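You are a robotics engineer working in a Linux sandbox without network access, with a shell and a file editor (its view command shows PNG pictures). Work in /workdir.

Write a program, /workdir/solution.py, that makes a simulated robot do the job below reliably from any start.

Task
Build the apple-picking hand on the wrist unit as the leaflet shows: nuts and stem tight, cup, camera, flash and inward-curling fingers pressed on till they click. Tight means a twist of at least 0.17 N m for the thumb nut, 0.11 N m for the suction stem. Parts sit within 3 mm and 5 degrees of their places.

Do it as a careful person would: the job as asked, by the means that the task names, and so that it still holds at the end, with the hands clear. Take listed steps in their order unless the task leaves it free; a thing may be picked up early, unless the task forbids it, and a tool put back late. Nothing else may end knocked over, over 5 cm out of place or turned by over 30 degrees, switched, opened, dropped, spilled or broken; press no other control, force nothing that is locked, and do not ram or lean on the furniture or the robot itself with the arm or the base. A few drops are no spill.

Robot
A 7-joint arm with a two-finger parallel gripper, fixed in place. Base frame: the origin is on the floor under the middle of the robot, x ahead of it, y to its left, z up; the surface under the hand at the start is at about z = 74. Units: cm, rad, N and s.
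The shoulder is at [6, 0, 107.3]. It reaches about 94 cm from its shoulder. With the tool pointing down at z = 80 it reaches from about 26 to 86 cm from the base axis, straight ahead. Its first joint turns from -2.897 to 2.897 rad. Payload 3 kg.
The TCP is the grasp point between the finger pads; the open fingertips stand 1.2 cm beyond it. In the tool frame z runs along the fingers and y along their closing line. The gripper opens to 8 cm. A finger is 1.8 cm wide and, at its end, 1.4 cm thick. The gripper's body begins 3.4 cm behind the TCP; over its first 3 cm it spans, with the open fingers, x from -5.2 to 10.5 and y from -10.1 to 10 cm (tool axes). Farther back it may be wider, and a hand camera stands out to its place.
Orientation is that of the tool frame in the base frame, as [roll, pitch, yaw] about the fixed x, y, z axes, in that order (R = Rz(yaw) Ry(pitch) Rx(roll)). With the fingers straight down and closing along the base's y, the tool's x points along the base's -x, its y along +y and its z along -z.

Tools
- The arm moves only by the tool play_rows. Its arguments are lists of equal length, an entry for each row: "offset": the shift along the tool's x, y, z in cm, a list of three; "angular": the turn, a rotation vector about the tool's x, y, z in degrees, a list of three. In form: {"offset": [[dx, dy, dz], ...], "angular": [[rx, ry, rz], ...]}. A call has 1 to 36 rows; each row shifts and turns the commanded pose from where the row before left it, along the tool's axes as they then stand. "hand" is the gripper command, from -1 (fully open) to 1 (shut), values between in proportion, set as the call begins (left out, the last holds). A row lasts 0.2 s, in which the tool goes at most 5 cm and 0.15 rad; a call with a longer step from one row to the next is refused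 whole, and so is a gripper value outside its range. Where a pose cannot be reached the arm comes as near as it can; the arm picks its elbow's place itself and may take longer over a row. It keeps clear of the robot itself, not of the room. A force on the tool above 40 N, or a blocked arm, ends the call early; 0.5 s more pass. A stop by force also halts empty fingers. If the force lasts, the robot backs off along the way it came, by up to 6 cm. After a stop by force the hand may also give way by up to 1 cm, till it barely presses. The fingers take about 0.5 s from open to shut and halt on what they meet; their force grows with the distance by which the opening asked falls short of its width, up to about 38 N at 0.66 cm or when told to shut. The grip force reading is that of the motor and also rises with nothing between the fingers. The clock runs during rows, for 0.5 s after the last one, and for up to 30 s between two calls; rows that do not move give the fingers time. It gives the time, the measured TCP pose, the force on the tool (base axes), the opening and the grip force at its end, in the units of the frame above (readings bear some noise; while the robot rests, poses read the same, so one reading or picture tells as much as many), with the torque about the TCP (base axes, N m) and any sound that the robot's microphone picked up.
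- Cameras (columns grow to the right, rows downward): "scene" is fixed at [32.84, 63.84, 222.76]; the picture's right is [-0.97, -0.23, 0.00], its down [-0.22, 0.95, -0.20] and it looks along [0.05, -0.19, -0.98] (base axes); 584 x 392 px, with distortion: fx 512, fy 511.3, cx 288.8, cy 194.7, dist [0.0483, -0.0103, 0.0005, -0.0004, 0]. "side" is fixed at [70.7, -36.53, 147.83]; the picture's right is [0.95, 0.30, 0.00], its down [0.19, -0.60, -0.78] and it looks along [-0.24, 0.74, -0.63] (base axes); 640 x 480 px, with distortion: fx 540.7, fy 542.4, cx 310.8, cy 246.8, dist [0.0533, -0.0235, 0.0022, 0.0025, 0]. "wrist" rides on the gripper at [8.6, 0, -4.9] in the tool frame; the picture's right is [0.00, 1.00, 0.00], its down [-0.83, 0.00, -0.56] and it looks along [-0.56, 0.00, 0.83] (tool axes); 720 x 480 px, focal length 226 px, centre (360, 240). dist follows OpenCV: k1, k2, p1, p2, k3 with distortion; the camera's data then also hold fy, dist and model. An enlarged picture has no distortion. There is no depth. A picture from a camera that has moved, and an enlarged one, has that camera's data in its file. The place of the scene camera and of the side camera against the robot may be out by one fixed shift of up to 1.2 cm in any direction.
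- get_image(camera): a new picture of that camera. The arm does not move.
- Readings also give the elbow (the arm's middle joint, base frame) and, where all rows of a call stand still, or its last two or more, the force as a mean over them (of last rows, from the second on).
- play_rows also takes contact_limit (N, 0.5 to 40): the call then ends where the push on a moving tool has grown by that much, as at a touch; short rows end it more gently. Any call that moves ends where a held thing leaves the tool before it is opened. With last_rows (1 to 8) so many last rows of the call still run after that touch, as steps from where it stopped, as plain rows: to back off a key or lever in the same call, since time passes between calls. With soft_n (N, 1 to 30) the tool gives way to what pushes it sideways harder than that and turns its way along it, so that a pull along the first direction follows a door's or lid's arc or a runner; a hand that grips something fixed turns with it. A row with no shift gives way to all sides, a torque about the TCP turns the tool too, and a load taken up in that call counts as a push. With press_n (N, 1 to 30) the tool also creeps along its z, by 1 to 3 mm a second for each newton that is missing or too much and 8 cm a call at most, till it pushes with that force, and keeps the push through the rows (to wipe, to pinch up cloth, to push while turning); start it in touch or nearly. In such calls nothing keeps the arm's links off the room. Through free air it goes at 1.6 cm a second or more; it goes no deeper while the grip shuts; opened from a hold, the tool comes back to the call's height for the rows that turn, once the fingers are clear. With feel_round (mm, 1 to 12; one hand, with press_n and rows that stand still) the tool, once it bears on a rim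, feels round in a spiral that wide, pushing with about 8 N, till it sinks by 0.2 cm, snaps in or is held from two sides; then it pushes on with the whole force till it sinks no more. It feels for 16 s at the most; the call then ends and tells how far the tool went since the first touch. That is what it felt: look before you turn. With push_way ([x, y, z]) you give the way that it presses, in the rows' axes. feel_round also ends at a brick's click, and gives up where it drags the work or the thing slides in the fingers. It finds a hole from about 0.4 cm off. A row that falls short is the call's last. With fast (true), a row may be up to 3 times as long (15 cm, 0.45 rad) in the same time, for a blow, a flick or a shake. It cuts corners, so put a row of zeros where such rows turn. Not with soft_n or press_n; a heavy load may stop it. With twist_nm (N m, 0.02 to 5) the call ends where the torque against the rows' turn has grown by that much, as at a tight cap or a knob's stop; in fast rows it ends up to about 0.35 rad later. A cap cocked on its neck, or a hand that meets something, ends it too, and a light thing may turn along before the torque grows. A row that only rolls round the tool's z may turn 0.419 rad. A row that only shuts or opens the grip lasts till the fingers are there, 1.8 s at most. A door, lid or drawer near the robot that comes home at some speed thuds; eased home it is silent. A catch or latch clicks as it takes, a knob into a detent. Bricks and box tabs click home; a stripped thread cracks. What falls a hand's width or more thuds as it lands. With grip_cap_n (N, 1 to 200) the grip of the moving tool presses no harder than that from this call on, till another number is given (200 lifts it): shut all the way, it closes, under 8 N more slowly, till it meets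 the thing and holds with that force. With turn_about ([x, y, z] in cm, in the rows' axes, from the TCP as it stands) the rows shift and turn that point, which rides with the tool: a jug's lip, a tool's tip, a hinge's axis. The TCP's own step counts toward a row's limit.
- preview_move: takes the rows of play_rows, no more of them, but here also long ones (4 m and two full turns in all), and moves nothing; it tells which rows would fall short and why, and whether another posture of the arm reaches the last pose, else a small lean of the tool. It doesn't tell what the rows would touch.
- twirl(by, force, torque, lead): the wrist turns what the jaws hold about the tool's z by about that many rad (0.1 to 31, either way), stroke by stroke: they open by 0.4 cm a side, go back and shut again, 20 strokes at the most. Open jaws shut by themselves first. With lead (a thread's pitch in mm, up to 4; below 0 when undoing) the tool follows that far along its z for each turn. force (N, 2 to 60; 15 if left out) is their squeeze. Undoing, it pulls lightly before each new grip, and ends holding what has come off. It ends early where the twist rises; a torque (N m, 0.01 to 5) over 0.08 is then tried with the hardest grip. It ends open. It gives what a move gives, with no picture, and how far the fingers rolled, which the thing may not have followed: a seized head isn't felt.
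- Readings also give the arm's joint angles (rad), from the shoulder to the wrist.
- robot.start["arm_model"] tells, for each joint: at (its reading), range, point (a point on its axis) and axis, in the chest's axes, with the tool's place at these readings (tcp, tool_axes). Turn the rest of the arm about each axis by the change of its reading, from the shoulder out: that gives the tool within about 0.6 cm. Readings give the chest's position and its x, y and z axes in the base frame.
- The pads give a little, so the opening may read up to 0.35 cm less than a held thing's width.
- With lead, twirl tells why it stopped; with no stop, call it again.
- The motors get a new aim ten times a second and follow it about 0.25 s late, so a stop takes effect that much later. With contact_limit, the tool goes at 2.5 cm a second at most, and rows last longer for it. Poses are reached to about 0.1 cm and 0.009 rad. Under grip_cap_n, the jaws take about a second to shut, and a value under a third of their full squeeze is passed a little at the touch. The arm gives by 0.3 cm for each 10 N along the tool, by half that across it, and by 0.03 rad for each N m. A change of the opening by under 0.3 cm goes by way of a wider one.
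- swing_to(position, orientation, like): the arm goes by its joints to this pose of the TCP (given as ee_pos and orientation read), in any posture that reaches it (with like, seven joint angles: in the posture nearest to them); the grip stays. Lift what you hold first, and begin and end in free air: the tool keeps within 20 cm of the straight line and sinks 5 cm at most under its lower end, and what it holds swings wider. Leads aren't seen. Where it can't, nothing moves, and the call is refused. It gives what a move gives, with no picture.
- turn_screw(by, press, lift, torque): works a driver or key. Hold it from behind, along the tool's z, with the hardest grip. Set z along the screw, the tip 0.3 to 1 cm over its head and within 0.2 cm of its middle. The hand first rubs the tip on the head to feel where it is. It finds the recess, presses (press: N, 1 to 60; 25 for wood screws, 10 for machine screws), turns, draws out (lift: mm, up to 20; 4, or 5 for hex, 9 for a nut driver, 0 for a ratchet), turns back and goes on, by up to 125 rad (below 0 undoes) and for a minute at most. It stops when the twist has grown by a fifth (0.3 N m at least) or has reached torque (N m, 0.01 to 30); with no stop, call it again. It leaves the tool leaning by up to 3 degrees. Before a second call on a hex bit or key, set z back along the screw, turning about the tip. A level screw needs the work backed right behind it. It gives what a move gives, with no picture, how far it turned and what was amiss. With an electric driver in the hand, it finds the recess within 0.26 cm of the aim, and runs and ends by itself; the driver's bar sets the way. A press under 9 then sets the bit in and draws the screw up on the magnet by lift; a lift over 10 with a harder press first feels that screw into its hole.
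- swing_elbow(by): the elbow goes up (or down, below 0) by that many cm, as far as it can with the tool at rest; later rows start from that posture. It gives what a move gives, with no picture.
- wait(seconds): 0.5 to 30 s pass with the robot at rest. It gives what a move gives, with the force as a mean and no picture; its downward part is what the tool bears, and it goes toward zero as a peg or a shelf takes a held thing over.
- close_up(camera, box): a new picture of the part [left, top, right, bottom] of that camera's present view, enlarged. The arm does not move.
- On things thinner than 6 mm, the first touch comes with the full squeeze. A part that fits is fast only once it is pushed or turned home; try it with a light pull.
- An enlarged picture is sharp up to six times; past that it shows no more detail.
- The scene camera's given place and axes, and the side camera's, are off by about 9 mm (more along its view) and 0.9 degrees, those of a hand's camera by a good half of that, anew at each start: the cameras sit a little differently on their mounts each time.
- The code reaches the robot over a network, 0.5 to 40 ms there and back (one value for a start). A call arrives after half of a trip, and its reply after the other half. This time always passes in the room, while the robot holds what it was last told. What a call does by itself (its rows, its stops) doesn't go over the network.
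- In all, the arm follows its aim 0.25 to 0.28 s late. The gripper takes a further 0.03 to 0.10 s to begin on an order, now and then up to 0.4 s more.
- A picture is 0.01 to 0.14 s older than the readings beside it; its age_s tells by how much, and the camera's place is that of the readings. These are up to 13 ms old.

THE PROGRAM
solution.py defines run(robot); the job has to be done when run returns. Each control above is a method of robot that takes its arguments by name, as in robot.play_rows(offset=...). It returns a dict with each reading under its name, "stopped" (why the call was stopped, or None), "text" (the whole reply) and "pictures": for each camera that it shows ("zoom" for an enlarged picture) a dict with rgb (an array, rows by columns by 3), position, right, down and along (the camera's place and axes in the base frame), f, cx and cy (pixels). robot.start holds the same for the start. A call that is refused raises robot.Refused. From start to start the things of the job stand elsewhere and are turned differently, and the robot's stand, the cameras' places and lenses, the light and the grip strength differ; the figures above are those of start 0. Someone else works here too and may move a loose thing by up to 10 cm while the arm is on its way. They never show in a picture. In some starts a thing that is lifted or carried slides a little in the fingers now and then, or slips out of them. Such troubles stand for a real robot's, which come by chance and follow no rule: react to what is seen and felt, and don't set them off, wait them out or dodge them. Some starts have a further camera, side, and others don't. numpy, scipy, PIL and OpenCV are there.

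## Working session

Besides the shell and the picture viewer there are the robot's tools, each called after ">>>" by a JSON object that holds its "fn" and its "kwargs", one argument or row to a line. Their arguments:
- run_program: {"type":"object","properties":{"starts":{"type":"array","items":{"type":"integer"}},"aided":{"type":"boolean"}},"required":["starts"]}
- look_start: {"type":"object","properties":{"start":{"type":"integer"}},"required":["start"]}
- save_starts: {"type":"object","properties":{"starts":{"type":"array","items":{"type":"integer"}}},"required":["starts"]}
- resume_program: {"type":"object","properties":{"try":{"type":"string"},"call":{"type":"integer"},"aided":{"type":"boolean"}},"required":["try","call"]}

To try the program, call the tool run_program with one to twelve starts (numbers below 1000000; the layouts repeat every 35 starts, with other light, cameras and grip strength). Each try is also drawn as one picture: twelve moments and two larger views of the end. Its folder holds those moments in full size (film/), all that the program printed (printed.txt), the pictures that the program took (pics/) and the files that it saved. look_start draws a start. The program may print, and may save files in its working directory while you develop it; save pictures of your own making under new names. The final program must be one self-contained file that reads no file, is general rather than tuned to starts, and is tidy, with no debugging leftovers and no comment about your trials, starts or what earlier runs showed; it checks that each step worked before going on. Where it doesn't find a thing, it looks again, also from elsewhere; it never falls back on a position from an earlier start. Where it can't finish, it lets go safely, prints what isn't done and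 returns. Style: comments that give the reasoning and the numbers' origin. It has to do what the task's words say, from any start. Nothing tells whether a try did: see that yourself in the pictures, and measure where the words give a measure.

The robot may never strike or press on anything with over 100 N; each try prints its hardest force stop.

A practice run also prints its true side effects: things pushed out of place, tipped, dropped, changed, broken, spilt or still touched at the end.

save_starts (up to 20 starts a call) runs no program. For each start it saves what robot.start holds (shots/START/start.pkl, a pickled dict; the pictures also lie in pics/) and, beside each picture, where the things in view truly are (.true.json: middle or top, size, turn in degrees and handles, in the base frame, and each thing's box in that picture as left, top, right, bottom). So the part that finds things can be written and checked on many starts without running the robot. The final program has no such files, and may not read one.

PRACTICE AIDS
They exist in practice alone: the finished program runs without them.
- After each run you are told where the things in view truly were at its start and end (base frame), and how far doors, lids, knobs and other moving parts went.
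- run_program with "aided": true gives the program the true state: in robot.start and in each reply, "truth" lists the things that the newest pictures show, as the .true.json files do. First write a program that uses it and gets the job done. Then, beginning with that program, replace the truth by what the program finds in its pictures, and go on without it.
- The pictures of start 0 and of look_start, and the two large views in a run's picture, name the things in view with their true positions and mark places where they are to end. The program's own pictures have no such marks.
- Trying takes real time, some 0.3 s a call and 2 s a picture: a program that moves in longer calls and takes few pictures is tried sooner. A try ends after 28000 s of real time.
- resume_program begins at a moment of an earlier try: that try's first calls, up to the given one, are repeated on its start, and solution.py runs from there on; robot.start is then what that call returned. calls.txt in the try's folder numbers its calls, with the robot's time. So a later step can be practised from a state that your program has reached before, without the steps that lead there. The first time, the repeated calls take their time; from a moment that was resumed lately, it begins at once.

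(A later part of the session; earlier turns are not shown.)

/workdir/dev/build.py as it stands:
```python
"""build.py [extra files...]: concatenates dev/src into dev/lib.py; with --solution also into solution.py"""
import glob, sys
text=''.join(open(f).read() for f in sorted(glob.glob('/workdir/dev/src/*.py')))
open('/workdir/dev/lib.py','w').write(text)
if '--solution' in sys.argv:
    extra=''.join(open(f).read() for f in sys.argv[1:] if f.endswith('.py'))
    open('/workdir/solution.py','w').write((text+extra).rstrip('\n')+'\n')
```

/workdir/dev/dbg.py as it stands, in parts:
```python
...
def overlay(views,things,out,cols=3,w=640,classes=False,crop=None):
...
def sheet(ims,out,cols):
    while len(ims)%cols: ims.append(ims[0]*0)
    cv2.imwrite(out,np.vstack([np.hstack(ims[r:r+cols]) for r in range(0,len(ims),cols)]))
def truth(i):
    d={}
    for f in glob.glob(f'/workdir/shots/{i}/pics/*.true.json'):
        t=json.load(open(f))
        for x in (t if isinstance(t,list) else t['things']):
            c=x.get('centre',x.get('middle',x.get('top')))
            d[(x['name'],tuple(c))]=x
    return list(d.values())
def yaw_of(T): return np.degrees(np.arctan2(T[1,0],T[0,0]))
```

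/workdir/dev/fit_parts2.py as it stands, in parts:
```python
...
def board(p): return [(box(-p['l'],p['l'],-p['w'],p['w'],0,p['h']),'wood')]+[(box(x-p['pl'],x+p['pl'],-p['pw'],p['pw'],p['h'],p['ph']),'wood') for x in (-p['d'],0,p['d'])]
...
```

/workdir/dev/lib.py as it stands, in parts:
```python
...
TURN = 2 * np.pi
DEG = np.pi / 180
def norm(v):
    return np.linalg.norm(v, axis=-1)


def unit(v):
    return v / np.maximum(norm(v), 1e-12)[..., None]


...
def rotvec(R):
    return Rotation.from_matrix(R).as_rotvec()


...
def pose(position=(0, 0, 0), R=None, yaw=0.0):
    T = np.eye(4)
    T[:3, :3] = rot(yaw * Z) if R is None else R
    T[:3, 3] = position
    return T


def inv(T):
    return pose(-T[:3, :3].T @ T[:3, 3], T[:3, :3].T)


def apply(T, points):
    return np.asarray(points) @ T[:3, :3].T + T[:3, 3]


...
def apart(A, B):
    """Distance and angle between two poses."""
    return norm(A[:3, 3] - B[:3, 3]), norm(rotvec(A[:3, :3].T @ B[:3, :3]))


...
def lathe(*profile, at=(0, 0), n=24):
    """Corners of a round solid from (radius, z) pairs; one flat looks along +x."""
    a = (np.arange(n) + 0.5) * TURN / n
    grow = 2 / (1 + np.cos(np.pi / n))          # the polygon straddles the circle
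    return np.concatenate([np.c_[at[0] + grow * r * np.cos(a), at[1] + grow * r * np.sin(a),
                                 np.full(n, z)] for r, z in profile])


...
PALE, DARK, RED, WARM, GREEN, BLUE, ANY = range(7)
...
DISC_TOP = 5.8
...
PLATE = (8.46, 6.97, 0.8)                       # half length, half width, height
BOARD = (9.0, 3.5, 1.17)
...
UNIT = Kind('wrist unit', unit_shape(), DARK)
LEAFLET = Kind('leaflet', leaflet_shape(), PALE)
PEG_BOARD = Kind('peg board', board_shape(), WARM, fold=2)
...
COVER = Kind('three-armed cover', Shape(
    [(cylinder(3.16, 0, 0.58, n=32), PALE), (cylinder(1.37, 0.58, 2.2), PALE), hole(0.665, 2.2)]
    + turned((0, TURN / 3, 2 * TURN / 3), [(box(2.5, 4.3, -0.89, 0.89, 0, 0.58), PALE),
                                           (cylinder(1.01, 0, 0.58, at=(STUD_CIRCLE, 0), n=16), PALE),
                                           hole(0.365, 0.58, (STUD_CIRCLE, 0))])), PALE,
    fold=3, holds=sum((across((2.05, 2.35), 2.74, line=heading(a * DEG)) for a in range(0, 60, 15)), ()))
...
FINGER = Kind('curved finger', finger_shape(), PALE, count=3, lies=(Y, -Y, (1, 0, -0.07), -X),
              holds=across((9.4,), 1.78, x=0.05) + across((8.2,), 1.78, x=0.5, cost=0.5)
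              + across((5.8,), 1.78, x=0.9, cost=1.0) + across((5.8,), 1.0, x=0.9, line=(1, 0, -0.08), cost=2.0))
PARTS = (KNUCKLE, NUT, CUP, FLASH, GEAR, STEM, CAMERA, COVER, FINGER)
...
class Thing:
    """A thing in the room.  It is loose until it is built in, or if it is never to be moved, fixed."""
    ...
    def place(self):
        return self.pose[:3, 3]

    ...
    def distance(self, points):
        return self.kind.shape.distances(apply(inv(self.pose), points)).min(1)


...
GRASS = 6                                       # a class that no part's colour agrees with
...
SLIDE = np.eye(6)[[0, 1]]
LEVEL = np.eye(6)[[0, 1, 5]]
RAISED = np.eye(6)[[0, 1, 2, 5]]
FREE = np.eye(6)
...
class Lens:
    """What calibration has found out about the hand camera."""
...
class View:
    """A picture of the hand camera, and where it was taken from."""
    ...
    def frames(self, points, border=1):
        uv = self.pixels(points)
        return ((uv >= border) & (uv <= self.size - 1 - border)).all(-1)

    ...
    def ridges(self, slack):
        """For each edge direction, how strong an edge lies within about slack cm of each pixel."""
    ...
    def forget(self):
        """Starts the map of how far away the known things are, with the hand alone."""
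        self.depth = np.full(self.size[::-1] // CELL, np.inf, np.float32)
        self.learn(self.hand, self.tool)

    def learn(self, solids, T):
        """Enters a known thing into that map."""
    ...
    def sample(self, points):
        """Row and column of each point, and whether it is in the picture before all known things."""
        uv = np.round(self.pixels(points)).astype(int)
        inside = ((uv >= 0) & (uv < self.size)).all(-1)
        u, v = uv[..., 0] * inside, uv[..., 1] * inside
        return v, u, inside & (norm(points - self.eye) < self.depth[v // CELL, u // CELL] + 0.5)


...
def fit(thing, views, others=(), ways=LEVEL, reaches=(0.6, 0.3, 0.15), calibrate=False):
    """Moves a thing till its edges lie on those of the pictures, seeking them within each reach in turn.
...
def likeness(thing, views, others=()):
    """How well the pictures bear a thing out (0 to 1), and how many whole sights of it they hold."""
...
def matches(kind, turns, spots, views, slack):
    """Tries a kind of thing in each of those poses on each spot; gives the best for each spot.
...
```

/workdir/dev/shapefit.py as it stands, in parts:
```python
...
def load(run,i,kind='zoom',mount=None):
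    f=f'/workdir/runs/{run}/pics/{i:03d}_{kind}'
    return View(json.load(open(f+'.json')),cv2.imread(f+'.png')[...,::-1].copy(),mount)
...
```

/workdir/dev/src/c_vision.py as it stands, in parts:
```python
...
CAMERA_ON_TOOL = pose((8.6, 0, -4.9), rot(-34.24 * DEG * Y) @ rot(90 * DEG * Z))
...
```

>>> {"fn": "run_program", "kwargs": {
  "starts": [0,2,3,6],
  "aided": true
}}

```text
start 0: the program ran to its end; ended at 23 s after 21 calls; force stops 0; side effects: none; picture: runs/009_start0/film.png
truly, at the start (base frame, cm): drive gear middle [26.1, 38.5, 74.8], turned 39.0 degrees; knuckle block middle [28.6, 31.1, 75.9], turned 41.0 degrees; knuckle block middle [37.2, 57.7, 75.9], turned -95.0 degrees; knuckle block middle [20.4, 46.1, 75.9], turned -158.0 degrees; three-armed cover middle [27.4, 67.7, 75.1], turned -146.0 degrees; thumb nut middle [32.8, 50.7, 75.2], turned -135.0 degrees; thumb nut middle [85.8, 22.4, 75.2], turned -144.0 degrees; thumb nut middle [44.7, 25.0, 75.2], turned 26.0 degrees; suction stem middle [53.0, 51.3, 75.6], turned -21.0 degrees; suction cup middle [11.0, 70.5, 75.4], turned -45.0 degrees; fruit camera middle [26.6, 48.6, 75.6], turned 4.0 degrees; flash head middle [53.2, 35.5, 75.6], turned 58.0 degrees; curved finger middle [46.9, 30.1, 79.4], turned -153.0 degrees; curved finger middle [73.0, 13.1, 79.4], turned 80.0 degrees; curved finger middle [58.9, 50.1, 79.4], turned -46.0 degrees
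truly, at the end (base frame, cm): drive gear middle [26.1, 38.5, 74.8], turned 39.0 degrees; knuckle block middle [28.6, 31.1, 75.9], turned 41.0 degrees; knuckle block middle [37.2, 57.7, 75.9], turned -95.0 degrees; knuckle block middle [20.4, 46.1, 75.9], turned -158.0 degrees; three-armed cover middle [27.4, 67.7, 75.1], turned -146.0 degrees; thumb nut middle [32.8, 50.7, 75.2], turned -135.0 degrees; thumb nut middle [85.8, 22.4, 75.2], turned -144.0 degrees; thumb nut middle [44.7, 25.0, 75.2], turned 26.0 degrees; suction stem middle [53.0, 51.3, 75.6], turned -21.0 degrees; suction cup middle [11.0, 70.5, 75.4], turned -45.0 degrees; fruit camera middle [26.6, 48.6, 75.6], turned 4.0 degrees; flash head middle [53.2, 35.5, 75.6], turned 58.0 degrees; curved finger middle [46.9, 30.1, 79.4], turned -153.0 degrees; curved finger middle [73.0, 13.1, 79.4], turned 80.0 degrees; curved finger middle [58.9, 50.1, 79.4], turned -46.0 degrees; peg board middle [70.0, 31.1, 75.1], turned -45.0 degrees
28 -1 7 None [0.315 0.003] [0.593, 0.372, -0.215, 1.655, -0.056, 1.443, -0.382] roll -0.33 bend 1.45 7.0 10
-6 -1 8 None [0.43  0.003] [0.969, 0.239, -0.014, 1.826, 0.063, 1.419, 0.157] roll 0.15 bend 1.42 9.7 15
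-40 -1 8 None [0.417 0.007] [1.293, 0.705, 0.19, 1.134, 0.093, 1.588, 0.66] roll 0.61 bend 1.60 12.3 21
-28 1 23 None [0.282 0.005] [0.841, 0.442, 0.497, 1.728, -0.531, 0.775, -2.316] roll -2.47 bend 0.71 17.9 27
6 1 8 None [0.6   0.006] [0.253, 0.187, 0.503, 2.105, -0.138, 0.525, -3.079] roll -3.18 bend 0.52 20.4 31
40 1 8 None [0.165 0.003] [-0.007, 0.445, 0.283, 1.695, 0.087, 0.721, -3.19] roll -3.30 bend 0.74 23.0 37

start 2: the program ran to its end; ended at 24 s after 21 calls; force stops 0; side effects: none; picture: runs/009_start2/film.png
truly, at the start (base frame, cm): drive gear middle [46.5, 19.7, 74.8], turned 116.0 degrees; knuckle block middle [34.1, 47.5, 75.9], turned -14.0 degrees; knuckle block middle [38.6, 54.5, 75.9], turned -93.0 degrees; knuckle block middle [41.8, 75.8, 75.9], turned -90.0 degrees; three-armed cover middle [26.3, 71.9, 75.1], turned -131.0 degrees; thumb nut middle [66.6, 4.3, 75.2], turned 41.0 degrees; thumb nut middle [73.2, 37.6, 75.2], turned -124.0 degrees; thumb nut middle [82.9, 30.7, 75.2], turned 108.0 degrees; suction stem middle [59.1, 50.0, 75.6], turned -81.0 degrees; suction cup middle [17.1, 53.7, 75.4], turned -13.0 degrees; fruit camera middle [67.1, 43.3, 75.6], turned -96.0 degrees; flash head middle [60.7, 29.5, 75.6], turned 35.0 degrees; curved finger middle [61.3, 45.7, 75.0], turned 116.0 degrees; curved finger middle [71.5, 10.8, 79.4], turned 63.0 degrees; curved finger middle [46.0, 30.6, 79.4], turned -36.0 degrees
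truly, at the end (base frame, cm): drive gear middle [46.5, 19.7, 74.8], turned 116.0 degrees; knuckle block middle [34.1, 47.5, 75.9], turned -14.0 degrees; knuckle block middle [38.6, 54.5, 75.9], turned -93.0 degrees; knuckle block middle [41.8, 75.8, 75.9], turned -90.0 degrees; three-armed cover middle [26.3, 71.9, 75.1], turned -131.0 degrees; thumb nut middle [66.6, 4.3, 75.2], turned 41.0 degrees; thumb nut middle [73.2, 37.6, 75.2], turned -124.0 degrees; thumb nut middle [82.9, 30.7, 75.2], turned 108.0 degrees; suction stem middle [59.1, 50.0, 75.6], turned -81.0 degrees; suction cup middle [17.1, 53.7, 75.4], turned -13.0 degrees; fruit camera middle [67.1, 43.3, 75.6], turned -96.0 degrees; flash head middle [60.7, 29.5, 75.6], turned 35.0 degrees; curved finger middle [61.3, 45.7, 75.0], turned 116.0 degrees; curved finger middle [71.5, 10.8, 79.4], turned 63.0 degrees; curved finger middle [46.0, 30.6, 79.4], turned -36.0 degrees; peg board middle [73.5, 27.6, 75.1], turned -45.0 degrees
28 -1 7 None [0.053 0.002] [0.445, 0.44, -0.103, 1.543, -0.106, 1.48, -0.422] roll -0.40 bend 1.48 6.3 9
-6 -1 8 None [0.032 0.003] [0.759, 0.251, 0.14, 1.819, 0.0, 1.424, 0.106] roll 0.08 bend 1.42 9.5 14
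-40 -1 8 None [0.117 0.005] [1.178, 0.665, 0.281, 1.211, 0.03, 1.571, 0.623] roll 0.55 bend 1.58 12.8 19
-28 1 23 None [0.045 0.004] [0.679, 0.408, 0.609, 1.812, -0.565, 0.74, -2.349] roll -2.55 bend 0.66 18.2 25
6 1 8 None [0.04  0.005] [0.072, 0.218, 0.632, 2.084, -0.164, 0.536, -3.143] roll -3.30 bend 0.54 20.8 29
40 1 8 None [0.11  0.007] [-0.124, 0.567, 0.401, 1.525, -0.026, 0.796, -3.14] roll -3.30 bend 0.81 23.4 35

start 3: the program ran to its end; ended at 24 s after 21 calls; force stops 0; side effects: none; picture: runs/009_start3/film.png
truly, at the start (base frame, cm): drive gear middle [56.4, 60.0, 74.8], turned -154.0 degrees; knuckle block middle [7.8, 66.8, 75.9], turned -114.0 degrees; knuckle block middle [36.1, 37.1, 75.9], turned -35.0 degrees; knuckle block middle [38.8, 58.8, 75.9], turned -92.0 degrees; three-armed cover middle [45.3, 77.0, 75.1], turned 104.0 degrees; thumb nut middle [40.9, 32.0, 75.2], turned -163.0 degrees; thumb nut middle [84.7, 33.8, 75.2], turned 56.0 degrees; thumb nut middle [66.4, 20.0, 75.2], turned -82.0 degrees; suction stem middle [52.7, 65.0, 75.6], turned -85.0 degrees; suction cup middle [27.0, 52.9, 75.4], turned -151.0 degrees; fruit camera middle [62.0, 29.0, 75.6], turned 130.0 degrees; flash head middle [57.9, 52.9, 75.6], turned 93.0 degrees; curved finger middle [54.2, 36.7, 80.2], turned -83.0 degrees; curved finger middle [52.6, 17.1, 79.4], turned -94.0 degrees; curved finger middle [47.7, 26.3, 79.4], turned 47.0 degrees
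truly, at the end (base frame, cm): drive gear middle [56.4, 60.0, 74.8], turned -154.0 degrees; knuckle block middle [7.8, 66.8, 75.9], turned -114.0 degrees; knuckle block middle [36.1, 37.1, 75.9], turned -35.0 degrees; knuckle block middle [38.8, 58.8, 75.9], turned -92.0 degrees; three-armed cover middle [45.3, 77.0, 75.1], turned 104.0 degrees; thumb nut middle [40.9, 32.0, 75.2], turned -163.0 degrees; thumb nut middle [84.7, 33.8, 75.2], turned 56.0 degrees; thumb nut middle [66.4, 20.0, 75.2], turned -82.0 degrees; suction stem middle [52.7, 65.0, 75.6], turned -85.0 degrees; suction cup middle [27.0, 52.9, 75.4], turned -151.0 degrees; fruit camera middle [62.0, 29.0, 75.6], turned 130.0 degrees; flash head middle [57.9, 52.9, 75.6], turned 93.0 degrees; curved finger middle [54.2, 36.7, 80.2], turned -83.0 degrees; curved finger middle [52.6, 17.1, 79.4], turned -94.0 degrees; curved finger middle [47.7, 26.3, 79.4], turned 47.0 degrees; peg board middle [77.1, 31.1, 75.1], turned -45.0 degrees
28 -1 15 None [0.433 0.005] [0.634, 0.674, -0.365, 1.216, 0.047, 1.583, -0.557] roll -0.45 bend 1.61 8.1 10
-6 -1 8 None [0.187 0.003] [1.059, 0.379, -0.215, 1.639, 0.073, 1.485, -0.04] roll 0.01 bend 1.48 10.6 14
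-40 -1 8 None [0.137 0.003] [1.37, 0.702, -0.033, 1.119, 0.182, 1.635, 0.459] roll 0.47 bend 1.63 13.2 19
-28 1 23 None [0.294 0.009] [0.956, 0.417, 0.281, 1.731, -0.342, 0.709, -2.587] roll -2.68 bend 0.67 18.7 25
6 1 8 None [0.488 0.002] [0.431, 0.323, 0.284, 1.883, -0.049, 0.604, -3.194] roll -3.30 bend 0.60 21.2 29
40 1 8 None [0.272 0.006] [0.15, 0.799, 0.145, 1.091, 0.117, 0.979, -3.243] roll -3.30 bend 0.98 24.0 35

start 6: the program ran to its end; ended at 21 s after 21 calls; force stops 0; side effects: none; picture: runs/009_start6/film.png
truly, at the start (base frame, cm): drive gear middle [27.6, 43.1, 74.8], turned -87.0 degrees; knuckle block middle [54.6, 50.6, 75.9], turned -114.0 degrees; knuckle block middle [25.2, 53.6, 75.9], turned -5.0 degrees; knuckle block middle [42.7, 58.4, 75.9], turned -19.0 degrees; three-armed cover middle [34.1, 67.1, 75.1], turned 178.0 degrees; thumb nut middle [54.5, 41.0, 75.2], turned -153.0 degrees; thumb nut middle [55.9, 34.1, 75.2], turned 87.0 degrees; thumb nut middle [27.3, 28.0, 75.2], turned 78.0 degrees; suction stem middle [24.9, 70.8, 75.6], turned -44.0 degrees; suction cup middle [31.1, 48.9, 75.4], turned 75.0 degrees; fruit camera middle [38.6, 3.2, 75.6], turned 164.0 degrees; flash head middle [47.0, 28.7, 75.6], turned 53.0 degrees; curved finger middle [54.8, 29.5, 79.4], turned -92.0 degrees; curved finger middle [46.5, 16.8, 75.0], turned -95.0 degrees; curved finger middle [44.7, 22.0, 79.4], turned -37.0 degrees; peg board middle [56.5, 16.5, 75.1], turned -96.0 degrees
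truly, at the end (base frame, cm): drive gear middle [27.6, 43.1, 74.8], turned -87.0 degrees; knuckle block middle [54.6, 50.6, 75.9], turned -114.0 degrees; knuckle block middle [25.2, 53.6, 75.9], turned -5.0 degrees; knuckle block middle [42.7, 58.4, 75.9], turned -19.0 degrees; three-armed cover middle [34.1, 67.1, 75.1], turned 178.0 degrees; thumb nut middle [54.5, 41.0, 75.2], turned -153.0 degrees; thumb nut middle [55.9, 34.1, 75.2], turned 87.0 degrees; thumb nut middle [27.3, 28.0, 75.2], turned 78.0 degrees; suction stem middle [24.9, 70.8, 75.6], turned -44.0 degrees; suction cup middle [31.1, 48.9, 75.4], turned 75.0 degrees; fruit camera middle [38.6, 3.2, 75.6], turned 164.0 degrees; flash head middle [47.0, 28.7, 75.6], turned 53.0 degrees; curved finger middle [54.8, 29.5, 79.4], turned -92.0 degrees; curved finger middle [46.5, 16.8, 75.0], turned -95.0 degrees; curved finger middle [44.7, 22.0, 79.4], turned -37.0 degrees; peg board middle [56.5, 16.5, 75.1], turned -96.0 degrees
28 -1 4 None [0.089 0.005] [0.6, -0.302, -0.175, 2.478, 0.101, 1.278, 0.4] roll 0.36 bend 1.29 4.9 7
-6 -1 8 None [0.13  0.003] [0.881, 0.344, 0.049, 1.707, 0.267, 1.314, 0.829] roll 0.82 bend 1.32 8.1 12
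-40 -1 4 None [0.178 0.003] [1.045, 0.742, 0.127, 1.093, 0.229, 1.463, 1.103] roll 1.06 bend 1.47 10.5 18
-28 1 23 None [0.079 0.006] [0.927, 0.824, 0.337, 1.035, -0.6, 1.22, -1.819] roll -1.91 bend 1.15 16.0 23
6 1 7 None [0.087 0.002] [0.499, 0.031, 0.298, 2.231, -0.419, 0.675, -2.046] roll -2.05 bend 0.67 18.2 27
40 1 8 None [0.066 0.006] [0.304, -0.473, -0.195, 2.787, -0.265, 0.483, -2.815] roll -2.93 bend 0.47 20.7 33
```

```bash
cd /workdir; ls runs
```

```text
001_start0
003_start0
004_start0
005_start0
006_start0
007_start0
008_start0
009_start0
009_start2
009_start3
009_start6
```

```bash
cd /workdir; cat > /tmp/a.py <<'EOF'
import sys; sys.path.insert(0,'/workdir/dev')
from dbg import *
for st in (0,2):
    D=pickle.load(open(f'runs/009_start{st}/survey.pkl','rb'))
    print([tuple(float(x) for x in np.round((l['at']@CAMERA_ON_TOOL)[:3,3]-l['pic']['position'],2)) for l in D['log']])
    print([round(float(apart(l['at']@CAMERA_ON_TOOL,pose(R=np.array([l['pic'][k] for k in ('right','down','along')]).T))[1]),4) for l in D['log']])
D=pickle.load(open(f'runs/009_start2/survey.pkl','rb'))
sheet([cv2.resize(l['pic']['rgb'][...,::-1],(480,320),interpolation=cv2.INTER_AREA) for l in D['log']],'pics/m1.png',4)
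EOF
python3 /tmp/a.py
```

```text
[(0.14, -0.12, -0.02), (0.15, -0.11, -0.01), (0.15, -0.12, -0.01), (0.11, -0.12, 0.03), (0.11, -0.12, 0.02), (0.12, -0.13, 0.02), (0.09, -0.12, -0.04), (0.05, -0.11, -0.05), (0.14, -0.11, -0.01), (0.14, -0.11, -0.01), (0.19, -0.14, -0.01), (0.2, -0.13, -0.05), (0.19, -0.13, -0.04), (0.15, -0.15, -0.02), (0.16, -0.17, -0.03)]
[0.0023, 0.0018, 0.0015, 0.0016, 0.0016, 0.0016, 0.0009, 0.001, 0.0019, 0.0017, 0.0019, 0.0022, 0.002, 0.0028, 0.003]
[(0.12, 0.14, -0.01), (0.12, 0.12, -0.02), (0.13, 0.12, -0.04), (0.12, 0.13, -0.0), (0.12, 0.13, -0.0), (0.12, 0.13, -0.0), (0.1, 0.09, -0.0), (0.11, 0.1, 0.01), (0.11, 0.11, 0.01), (0.11, 0.11, -0.0), (0.11, 0.13, -0.01), (0.11, 0.13, -0.01), (0.11, 0.12, -0.01), (0.14, 0.07, -0.04), (0.14, 0.07, -0.06)]
[0.0019, 0.0023, 0.0018, 0.0016, 0.0016, 0.0016, 0.0025, 0.0028, 0.0016, 0.0016, 0.0023, 0.0022, 0.0022, 0.0011, 0.0011]
```

View /workdir/pics/m1.png

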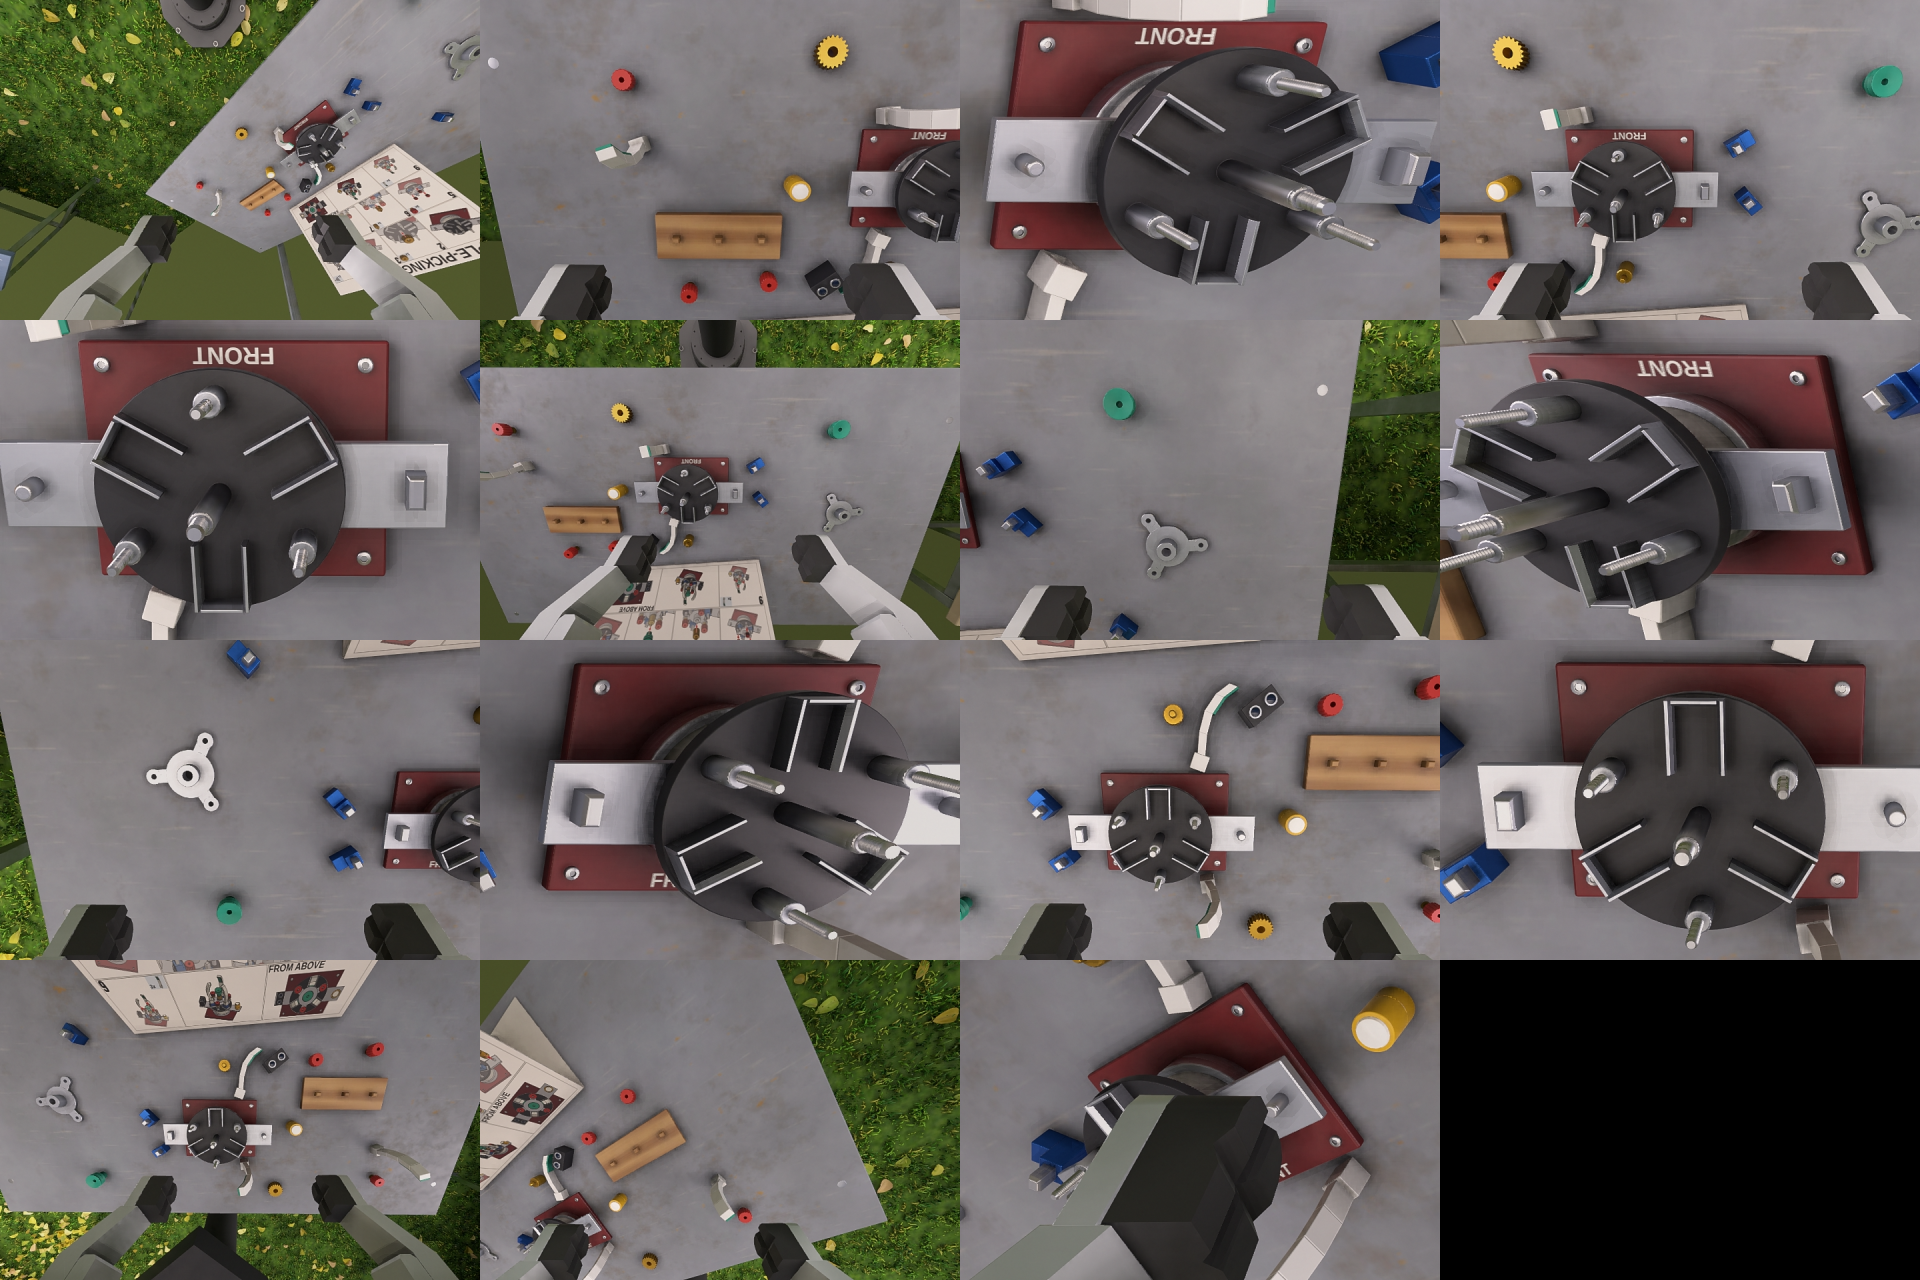

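```bash
cd /workdir; cat > dev/src/e_scene.py <<'EOF'
# ---------------------------------------------------------------- the scene

BORNE_OUT = 0.38        # the likeness from which a thing counts as seen: things reach 0.55 to 0.85


def grid(middle, radius, step):
    """Points at the height of middle, in a disc round it."""
    xy = np.mgrid[-radius:radius:step, -radius:radius:step].reshape(2, -1).T
    return middle + np.c_[xy, np.zeros(len(xy))][norm(xy) < radius]


def yaws(n, span=TURN):
    return [pose(yaw=span * k / n) for k in range(n)]


def best_matches(kind, turns, spots, views, slack, how_many):
    """The best few matches that lie apart from each other, as things."""
    scores, poses = matches(kind, turns, spots, views, slack)
    chosen = []
    while len(chosen) < how_many and len(spots) and scores.max() > 0.2:
        k = np.argmax(scores)
        chosen.append(Thing(kind, poses[k]))
        scores[norm(spots - spots[k]) < 4 * slack] = 0
    return chosen


def find_unit(view, near, height):
    """The unit is a dark disc over a red plate; its edges tell it from the leaflet's pictures."""
    view.forget()
    spots = grid(np.r_[near[:2], height], 90, 1.0)
    for colour, ring, share in ((DARK, lathe((4, DISC_TOP), n=12), 0.25), (RED, lathe((8, PLATE[2])), 0.04)):
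        v, u, shown = view.sample(spots[:, None] + ring)
        spots = spots[((view.classes[v, u] == colour) & shown).mean(1) > share]
    found = best_matches(UNIT, yaws(36), spots, [view], 0.5, 2)
    found += [Thing(UNIT, thing.pose @ pose(yaw=np.pi)) for thing in found]     # it is nearly two-sided
    for thing in found:
        fit(thing, [view], reaches=(1, 0.5, 0.3))
    scores = [likeness(thing, [view])[0] for thing in found]
    return found[np.argmax(scores)] if found and max(scores) > 0.33 else None


class Scene:
    """What is known to stand on the table."""

    def __init__(self, wrist_unit):
        self.unit = wrist_unit
        self.things = [wrist_unit]
        self.outline = None

    @property
    def table(self):
        return self.unit.place[2]

    def at(self, x, y, z=0.0):
        """A point given in the unit's frame."""
        return apply(self.unit.pose, (x, y, z))

    def of_kind(self, kind):
        return [thing for thing in self.things if thing.kind is kind]

    def besides(self, *some):
        return [thing for thing in self.things if thing not in some]

    def missing(self):
        return [kind for kind in (PEG_BOARD,) + PARTS if len(self.of_kind(kind)) < kind.count]

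    def grounded(self, spots):
        """The spots at the height of what they lie on: the table, the unit's plate or the peg board."""
        spots = np.c_[spots[:, :2], np.full(len(spots), self.table)]
        for thing, size in [(self.unit, PLATE)] + [(board, BOARD) for board in self.of_kind(PEG_BOARD)]:
            spots[(np.abs(apply(inv(thing.pose), spots)[:, :2]) < size[:2]).all(1), 2] = self.table + size[2]
        return spots

    def inland(self, points):
        """How far inside the table's edge the points are."""
        return -(points[:, :2] @ self.outline[:, :2].T + self.outline[:, 2]).max(1)

    def _prepare(self, views):
        for view in views:
            view.forget()
            for thing in self.things:
                view.learn(thing.kind.shape, thing.pose)

    def trace_table(self, views):
        """The table is the grey round the unit; a cell that any view shows as grass is not on it."""
        self._prepare(views)
        cells = self.unit.place + np.dstack([*np.mgrid[-75:76, -75:76], np.zeros((151, 151))])
        grey, grass = np.zeros((2, 151, 151), int)
        for view in views:
            v, u, shown = view.sample(cells)
            grey += shown & (view.classes[v, u] == PALE)
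            grass += shown & (view.classes[v, u] == GRASS)
        on = ((grey > 0) & (grass == 0)) | (norm(cells - self.unit.place) < 14)
        labels = cv2.connectedComponents(cv2.morphologyEx(on.astype(np.uint8), cv2.MORPH_OPEN, np.ones((5, 5))))[1]
        self.outline = ConvexHull(cells[labels == labels[75, 75]][:, :2]).equations

    def find_leaflet(self, views):
        """It faces the robot from behind the unit."""
        self._prepare(views)
        turns = [pose(R=self.unit.pose[:3, :3]) @ pose(yaw=a * DEG) for a in range(-24, 25, 3)]
        found = best_matches(LEAFLET, turns, grid(self.at(0, 26), 26, 1.0), views, 0.8, 3)
        for thing in found:
            fit(thing, views, self.things, reaches=(2, 1, 0.5, 0.3))
        if found:
            self.things.append(max(found, key=lambda thing: likeness(thing, views, self.things)[0]))
        return bool(found)

    def _promising(self, spots, views, colour):
        """The spots round which most views show edges, and that colour."""
        ring = np.r_[lathe((0.5, 1.0), n=4), lathe((1.1, 1.2), n=10)]
        votes, voters = np.zeros((2, len(spots)))
        for view in views:
            v, u, shown = view.sample(spots[:, None] + ring)
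            edges = ((view.ridges(0.25).max(0)[v, u] > 110) & shown).sum(1) >= 3
            coloured = ((view.classes[v, u] == colour) & shown).sum(1) >= (2 if colour == PALE else 5)
            votes += edges & coloured
            voters += shown.mean(1) > 0.6
        return spots[votes > 0.55 * np.maximum(voters, 1)]

    def _intrudes(self, thing):
        skin = thing.skin
        return any(norm(other.middle - thing.middle) < other.kind.shape.radius + thing.kind.shape.radius
                   and other.distance(skin).min() < -0.25 for other in self.things)

    def _candidates(self, kind, spots, views):
        """Well-borne-out poses of that kind on these spots, standing or fallen, with their likeness."""
        found = []
        for down in (-Z,) + kind.lies:
            rest, standing = kind.rest(down), down[2] == -1
            if kind.fold == 0 and abs(down[2]) == 1:
                turns, ways = [rest], SLIDE
            else:                               # steps in which its far end moves by about 1 cm
                span = TURN / kind.fold if standing else TURN
                arm = norm((apply(rest, kind.shape.corners) - apply(rest, Z))[:, :2]).max()
                turns, ways = [T @ rest for T in yaws(int(span * max(arm, 3) / 0.9), span)], LEVEL
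            for thing in best_matches(kind, turns, spots, views, 0.25, kind.count + 1):
                thing.loose = kind in PARTS
                seeing = [view for view in views if view.frames(thing.middle)]
                fit(thing, seeing, self.things, ways, (0.5, 0.25))
                if not standing and kind is FINGER:     # it may lean on something
                    fit(thing, seeing, self.things, FREE, (0.6, 0.3))
                score, sights = likeness(thing, seeing, self.things)
                # A fallen pose must be clearly better than a standing one to be believed.
                found.append((score * sights / (sights + 0.1) - (0 if standing else 0.03), thing))
        return found

    def discover(self, views, middle, radius):
        """Seeks the missing things in that disc; returns those that it has added to the scene."""
        spots = self.grounded(grid(middle, radius, 0.35))
        spots = spots[self.inland(spots) > -2]
        self._prepare(views)
        added = []
        # The board may carry others, and grey things show best once the coloured ones are explained.
        for kinds in ((PEG_BOARD,), PARTS[:-2], (COVER,), (FINGER,)):
            kinds = [kind for kind in kinds if kind in self.missing()]
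            spots = self.grounded(spots)
            promising = {colour: self._promising(spots, views, colour) for colour in {k.colour for k in kinds}}
            found = [c for kind in kinds for c in self._candidates(kind, promising[kind.colour], views)]
            for score, thing in sorted(found, key=lambda c: -c[0]):
                if score > BORNE_OUT and thing.kind in self.missing() and not self._intrudes(thing):
                    self.things.append(thing)
                    added.append(thing)
                    for view in views:
                        view.learn(thing.kind.shape, thing.pose)
        return added


EOF
cat > dev/t_survey.py <<'EOF'
from dbg import *
import lib
def check(scene,st,verbose=True):
    T=truth(st); out=[]
    for t in T:
        if t['name'] in('peg board','hand leaflet'): continue
        c=[x for x in scene.things if x.kind.name==t['name']]
        if not c: out.append(f"MISSING {t['name']} {t['centre']}"); continue
        def ctr(x):
            return x.middle if x.kind is not COVER else x.place
        x=min(c,key=lambda x:norm(ctr(x)-t['centre'])); d=ctr(x)-t['centre']
        if x.kind is COVER: d=np.r_[abs(norm(d[:2])-1.2),0,0]
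        dy=(yaw_of(x.pose)-t['yaw']+(150 if x.kind is COVER else 0)*-1)
        m=360/x.kind.fold if x.kind.fold else 0; dy=(dy+m/2)%m-m/2 if m else 0
        if norm(d)>0.25 or (abs(dy)>3 and x.upright) or not x.upright: out.append(f"{t['name']} d={d} dyaw={dy:.0f} tilt {np.degrees(np.arccos(min(1,x.pose[2,2]))):.0f}/{t['tilt']}")
    return out
def load(run):
    D=pickle.load(open(f'runs/{run}/survey.pkl','rb'))
    lens=Lens(offsets=[(l['at']@CAMERA_ON_TOOL)[:3,3]-l['pic']['position'] for l in D['log']])
    V=[View(l['pic'],lens,l['width'],l['aim']) for l in D['log']]
    return V,Thing(UNIT,D['unit']),lens
if __name__=='__main__':
  for run in sys.argv[1:]:
    t0=time.time(); st=int(run.split('start')[1]); V,U,lens=load(run)
    close=[v for v in V[1:] if norm(v.aim-U.middle)<4.5 and v.f>400]; wide=[v for v in V if v not in close]
    fit(U,close+wide[:1],ways=RAISED,reaches=(1.2,.8,.5,.3,.2,.12,.08),calibrate=True)
    print(run,len(close),'unit',U.place,'%.2f'%yaw_of(U.pose),'mount',lens.mount[:3,3],rotvec(lens.mount[:3,:3])*1000,'%.4f'%lens.zoom,'like %.2f'%likeness(U,close)[0],'%.0fs'%(time.time()-t0))
    S=Scene(U); S.trace_table(wide); S.find_leaflet(wide); L=S.things[-1]
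    print(' leaflet',apply(inv(U.pose),L.place),'%.1f'%(yaw_of(L.pose)-yaw_of(U.pose)),'%.2f'%likeness(L,wide)[0],'%.0fs'%(time.time()-t0))
    log=[]; oc=Scene._candidates
    def cand(self,kind,spots,views):
        t=time.time(); r=oc(self,kind,spots,views); log.append('%s %d %.0fs '%(kind.name[:12],len(spots),time.time()-t)+' '.join('%.2f%s'%(s,'' if x.upright else 'L') for s,x in sorted(r,key=lambda c:-c[0])[:kind.count+2])); return r
    Scene._candidates=cand
    S.discover([v for v in wide if v.f>330],U.place,62); Scene._candidates=oc
    print(' '+' | '.join(log)); print(' ',check(S,st),'%.0fs'%(time.time()-t0))
    overlay(wide,S.things,f'pics/s{st}.png'); overlay(wide,[],f'pics/c{st}.png',classes=True)
    pickle.dump([(x.kind.name,x.pose) for x in S.things]+[S.outline],open(f'dev/scene{st}.pkl','wb'))
EOF
python3 dev/build.py; export OMP_NUM_THREADS=1 OPENBLAS_NUM_THREADS=1; (python3 dev/t_survey.py 009_start0 009_start2 > /tmp/o1 2>&1 &  python3 dev/t_survey.py 009_start3 009_start6 > /tmp/o2 2>&1; wait); cat /tmp/o1 /tmp/o2
```

```text
Still running in the background as job /tmp/bash_jobs.1000/8ed9b173ee10 (pid 2231).
```

```bash
cat /tmp/o1 /tmp/o2; top -bn1 | head -12; free -m
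```

```text
009_start0 6 unit [44.57 44.58 73.9 ] -44.98 mount [ 0.07  0.05 -0.71] [-7.04  1.43 -4.09] 1.0005 like 0.70 3s
 leaflet [12.35 22.71  0.  ] 2.7 0.55 9s
 peg board 1297 3s 0.38 0.38 | knuckle bloc 205 3s 0.46 0.40 0.32 0.30L 0.28L | thumb nut 1113 2s 0.36 0.31L 0.31L 0.29L 0.29L | suction cup 117 0s 0.44 0.39L 0.27L | flash head 1297 1s 0.37L 0.33L 0.32L | drive gear 1297 1s 0.32 0.29L 0.29L | suction stem 1297 1s 0.38 0.35L 0.29 | fruit camera 697 4s 0.38 0.30L 0.29 | three-armed  13402 10s 0.42 0.41 | curved finge 13402 215s 0.73 0.52L 0.52L 0.50 0.46L
  ['MISSING drive gear [26.1, 38.5, 74.8]', 'knuckle block d=[ 0.27  0.36 -0.1 ] dyaw=1 tilt 0/0', 'knuckle block d=[-0.03 -0.25 -0.1 ] dyaw=1 tilt 0/0', 'knuckle block d=[  8.47 -14.64  -0.1 ] dyaw=-160 tilt 0/0', 'three-armed cover d=[0.51 0.   0.  ] dyaw=-1 tilt 0/0', 'MISSING thumb nut [32.8, 50.7, 75.2]', 'MISSING thumb nut [85.8, 22.4, 75.2]', 'MISSING thumb nut [44.7, 25.0, 75.2]', 'suction stem d=[-26.19 -12.41  -0.12] dyaw=0 tilt 0/0', 'MISSING fruit camera [26.6, 48.6, 75.6]', 'MISSING flash head [53.2, 35.5, 75.6]', 'curved finger d=[11.95 20.09 -0.09] dyaw=107 tilt 0/0', 'curved finger d=[-0.35 -0.11 -0.09] dyaw=-1 tilt 0/0'] 257s
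009_start2 6 unit [48.05 40.99 74.22] -45.00 mount [-0.19  0.2   0.7 ] [ 1.53 -4.73  5.43] 1.0077 like 0.70 5s
 leaflet [ 3.29 22.76  0.  ] 3.7 0.53 15s
 peg board 1535 7s 0.51 0.44 | knuckle bloc 259 4s 0.51 0.41L 0.40L 0.37 0.36 | thumb nut 1378 5s 0.47 0.41 0.33L 0.32 0.29 | suction cup 102 1s 0.47 0.33 0.25L | flash head 1458 2s 0.37 0.35L 0.29L | drive gear 1458 1s 0.39 0.35 0.33L | suction stem 1458 2s 0.42 0.37L 0.33L | fruit camera 342 3s 0.43 0.41L 0.39L | three-armed  12174 17s 0.45 0.37 | curved finge 12172 257s 0.65 0.54L 0.49 0.46L 0.46L
  ['drive gear d=[ 0.21 -0.82  0.19] dyaw=0 tilt 0/0', 'knuckle block d=[ 7.79 28.66  0.22] dyaw=-75 tilt 0/0', 'knuckle block d=[ 3.29 21.66  0.22] dyaw=4 tilt 0/0', 'knuckle block d=[0.09 0.36 0.22] dyaw=1 tilt 0/0', 'thumb nut d=[-0.2  -0.36  0.25] dyaw=0 tilt 0/0', 'thumb nut d=[ 9.77 -6.32  0.25] dyaw=0 tilt 0/0', 'thumb nut d=[0.07 0.58 0.25] dyaw=0 tilt 0/0', 'suction stem d=[0.4  0.18 0.2 ] dyaw=0 tilt 0/0', 'suction cup d=[-0.28 -0.22  0.28] dyaw=0 tilt 0/0', 'fruit camera d=[0.72 0.02 0.28] dyaw=2 tilt 0/0', 'MISSING flash head [60.7, 29.5, 75.6]', 'curved finger d=[0.47 0.07 0.32] dyaw=1 tilt 85/91', 'curved finger d=[-0.14 -0.1   0.23] dyaw=0 tilt 0/0', 'curved finger d=[ 0.06 -0.6   0.23] dyaw=-3 tilt 0/0'] 327s
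top - 19:56:14 up  1:17,  0 users,  load average: 1.89, 1.77, 1.03
Tasks: 75 total, 2 running, 73 sleep, 0 d-sleep, 0 stopped, 0 zombie
%Cpu(s): 50.0 us,  2.4 sy,  0.0 ni, 47.6 id,  0.0 wa,  0.0 hi,  0.0 si,  0.0 st 
MiB Mem :   3987.3 total,   3294.7 free,    568.5 used,    342.8 buff/cache     
MiB Swap:      0.0 total,      0.0 free,      0.0 used.   3418.8 avail Mem 

  PID USER      PR  NI    VIRT    RES    SHR S  %CPU  %MEM     TIME+ COMMAND
 2238 agent     20   0  687712 314832  50992 R  97.0   7.7   9:47.22 python3.13
 2261 agent     20   0    8484   5572   3312 R   4.9   0.1   0:00.01 top
    1 root      10 -10   66988  12596   9936 S   0.0   0.3   0:34.06 process_a+
    2 root      20   0       0      0      0 S   0.0   0.0   0:00.00 kthreadd
    3 root      20   0       0      0      0 S   0.0   0.0   0:00.00 pool_work+
               total        used        free      shared  buff/cache   available
Mem:            3987         568        3294          13         342        3418
Swap:              0           0           0
```

```bash
kill -- -$(cat /tmp/bash_jobs.1000/8ed9b173ee10/pid); cat /tmp/o2 | cut -c1-300
```

```text
(no output)
```

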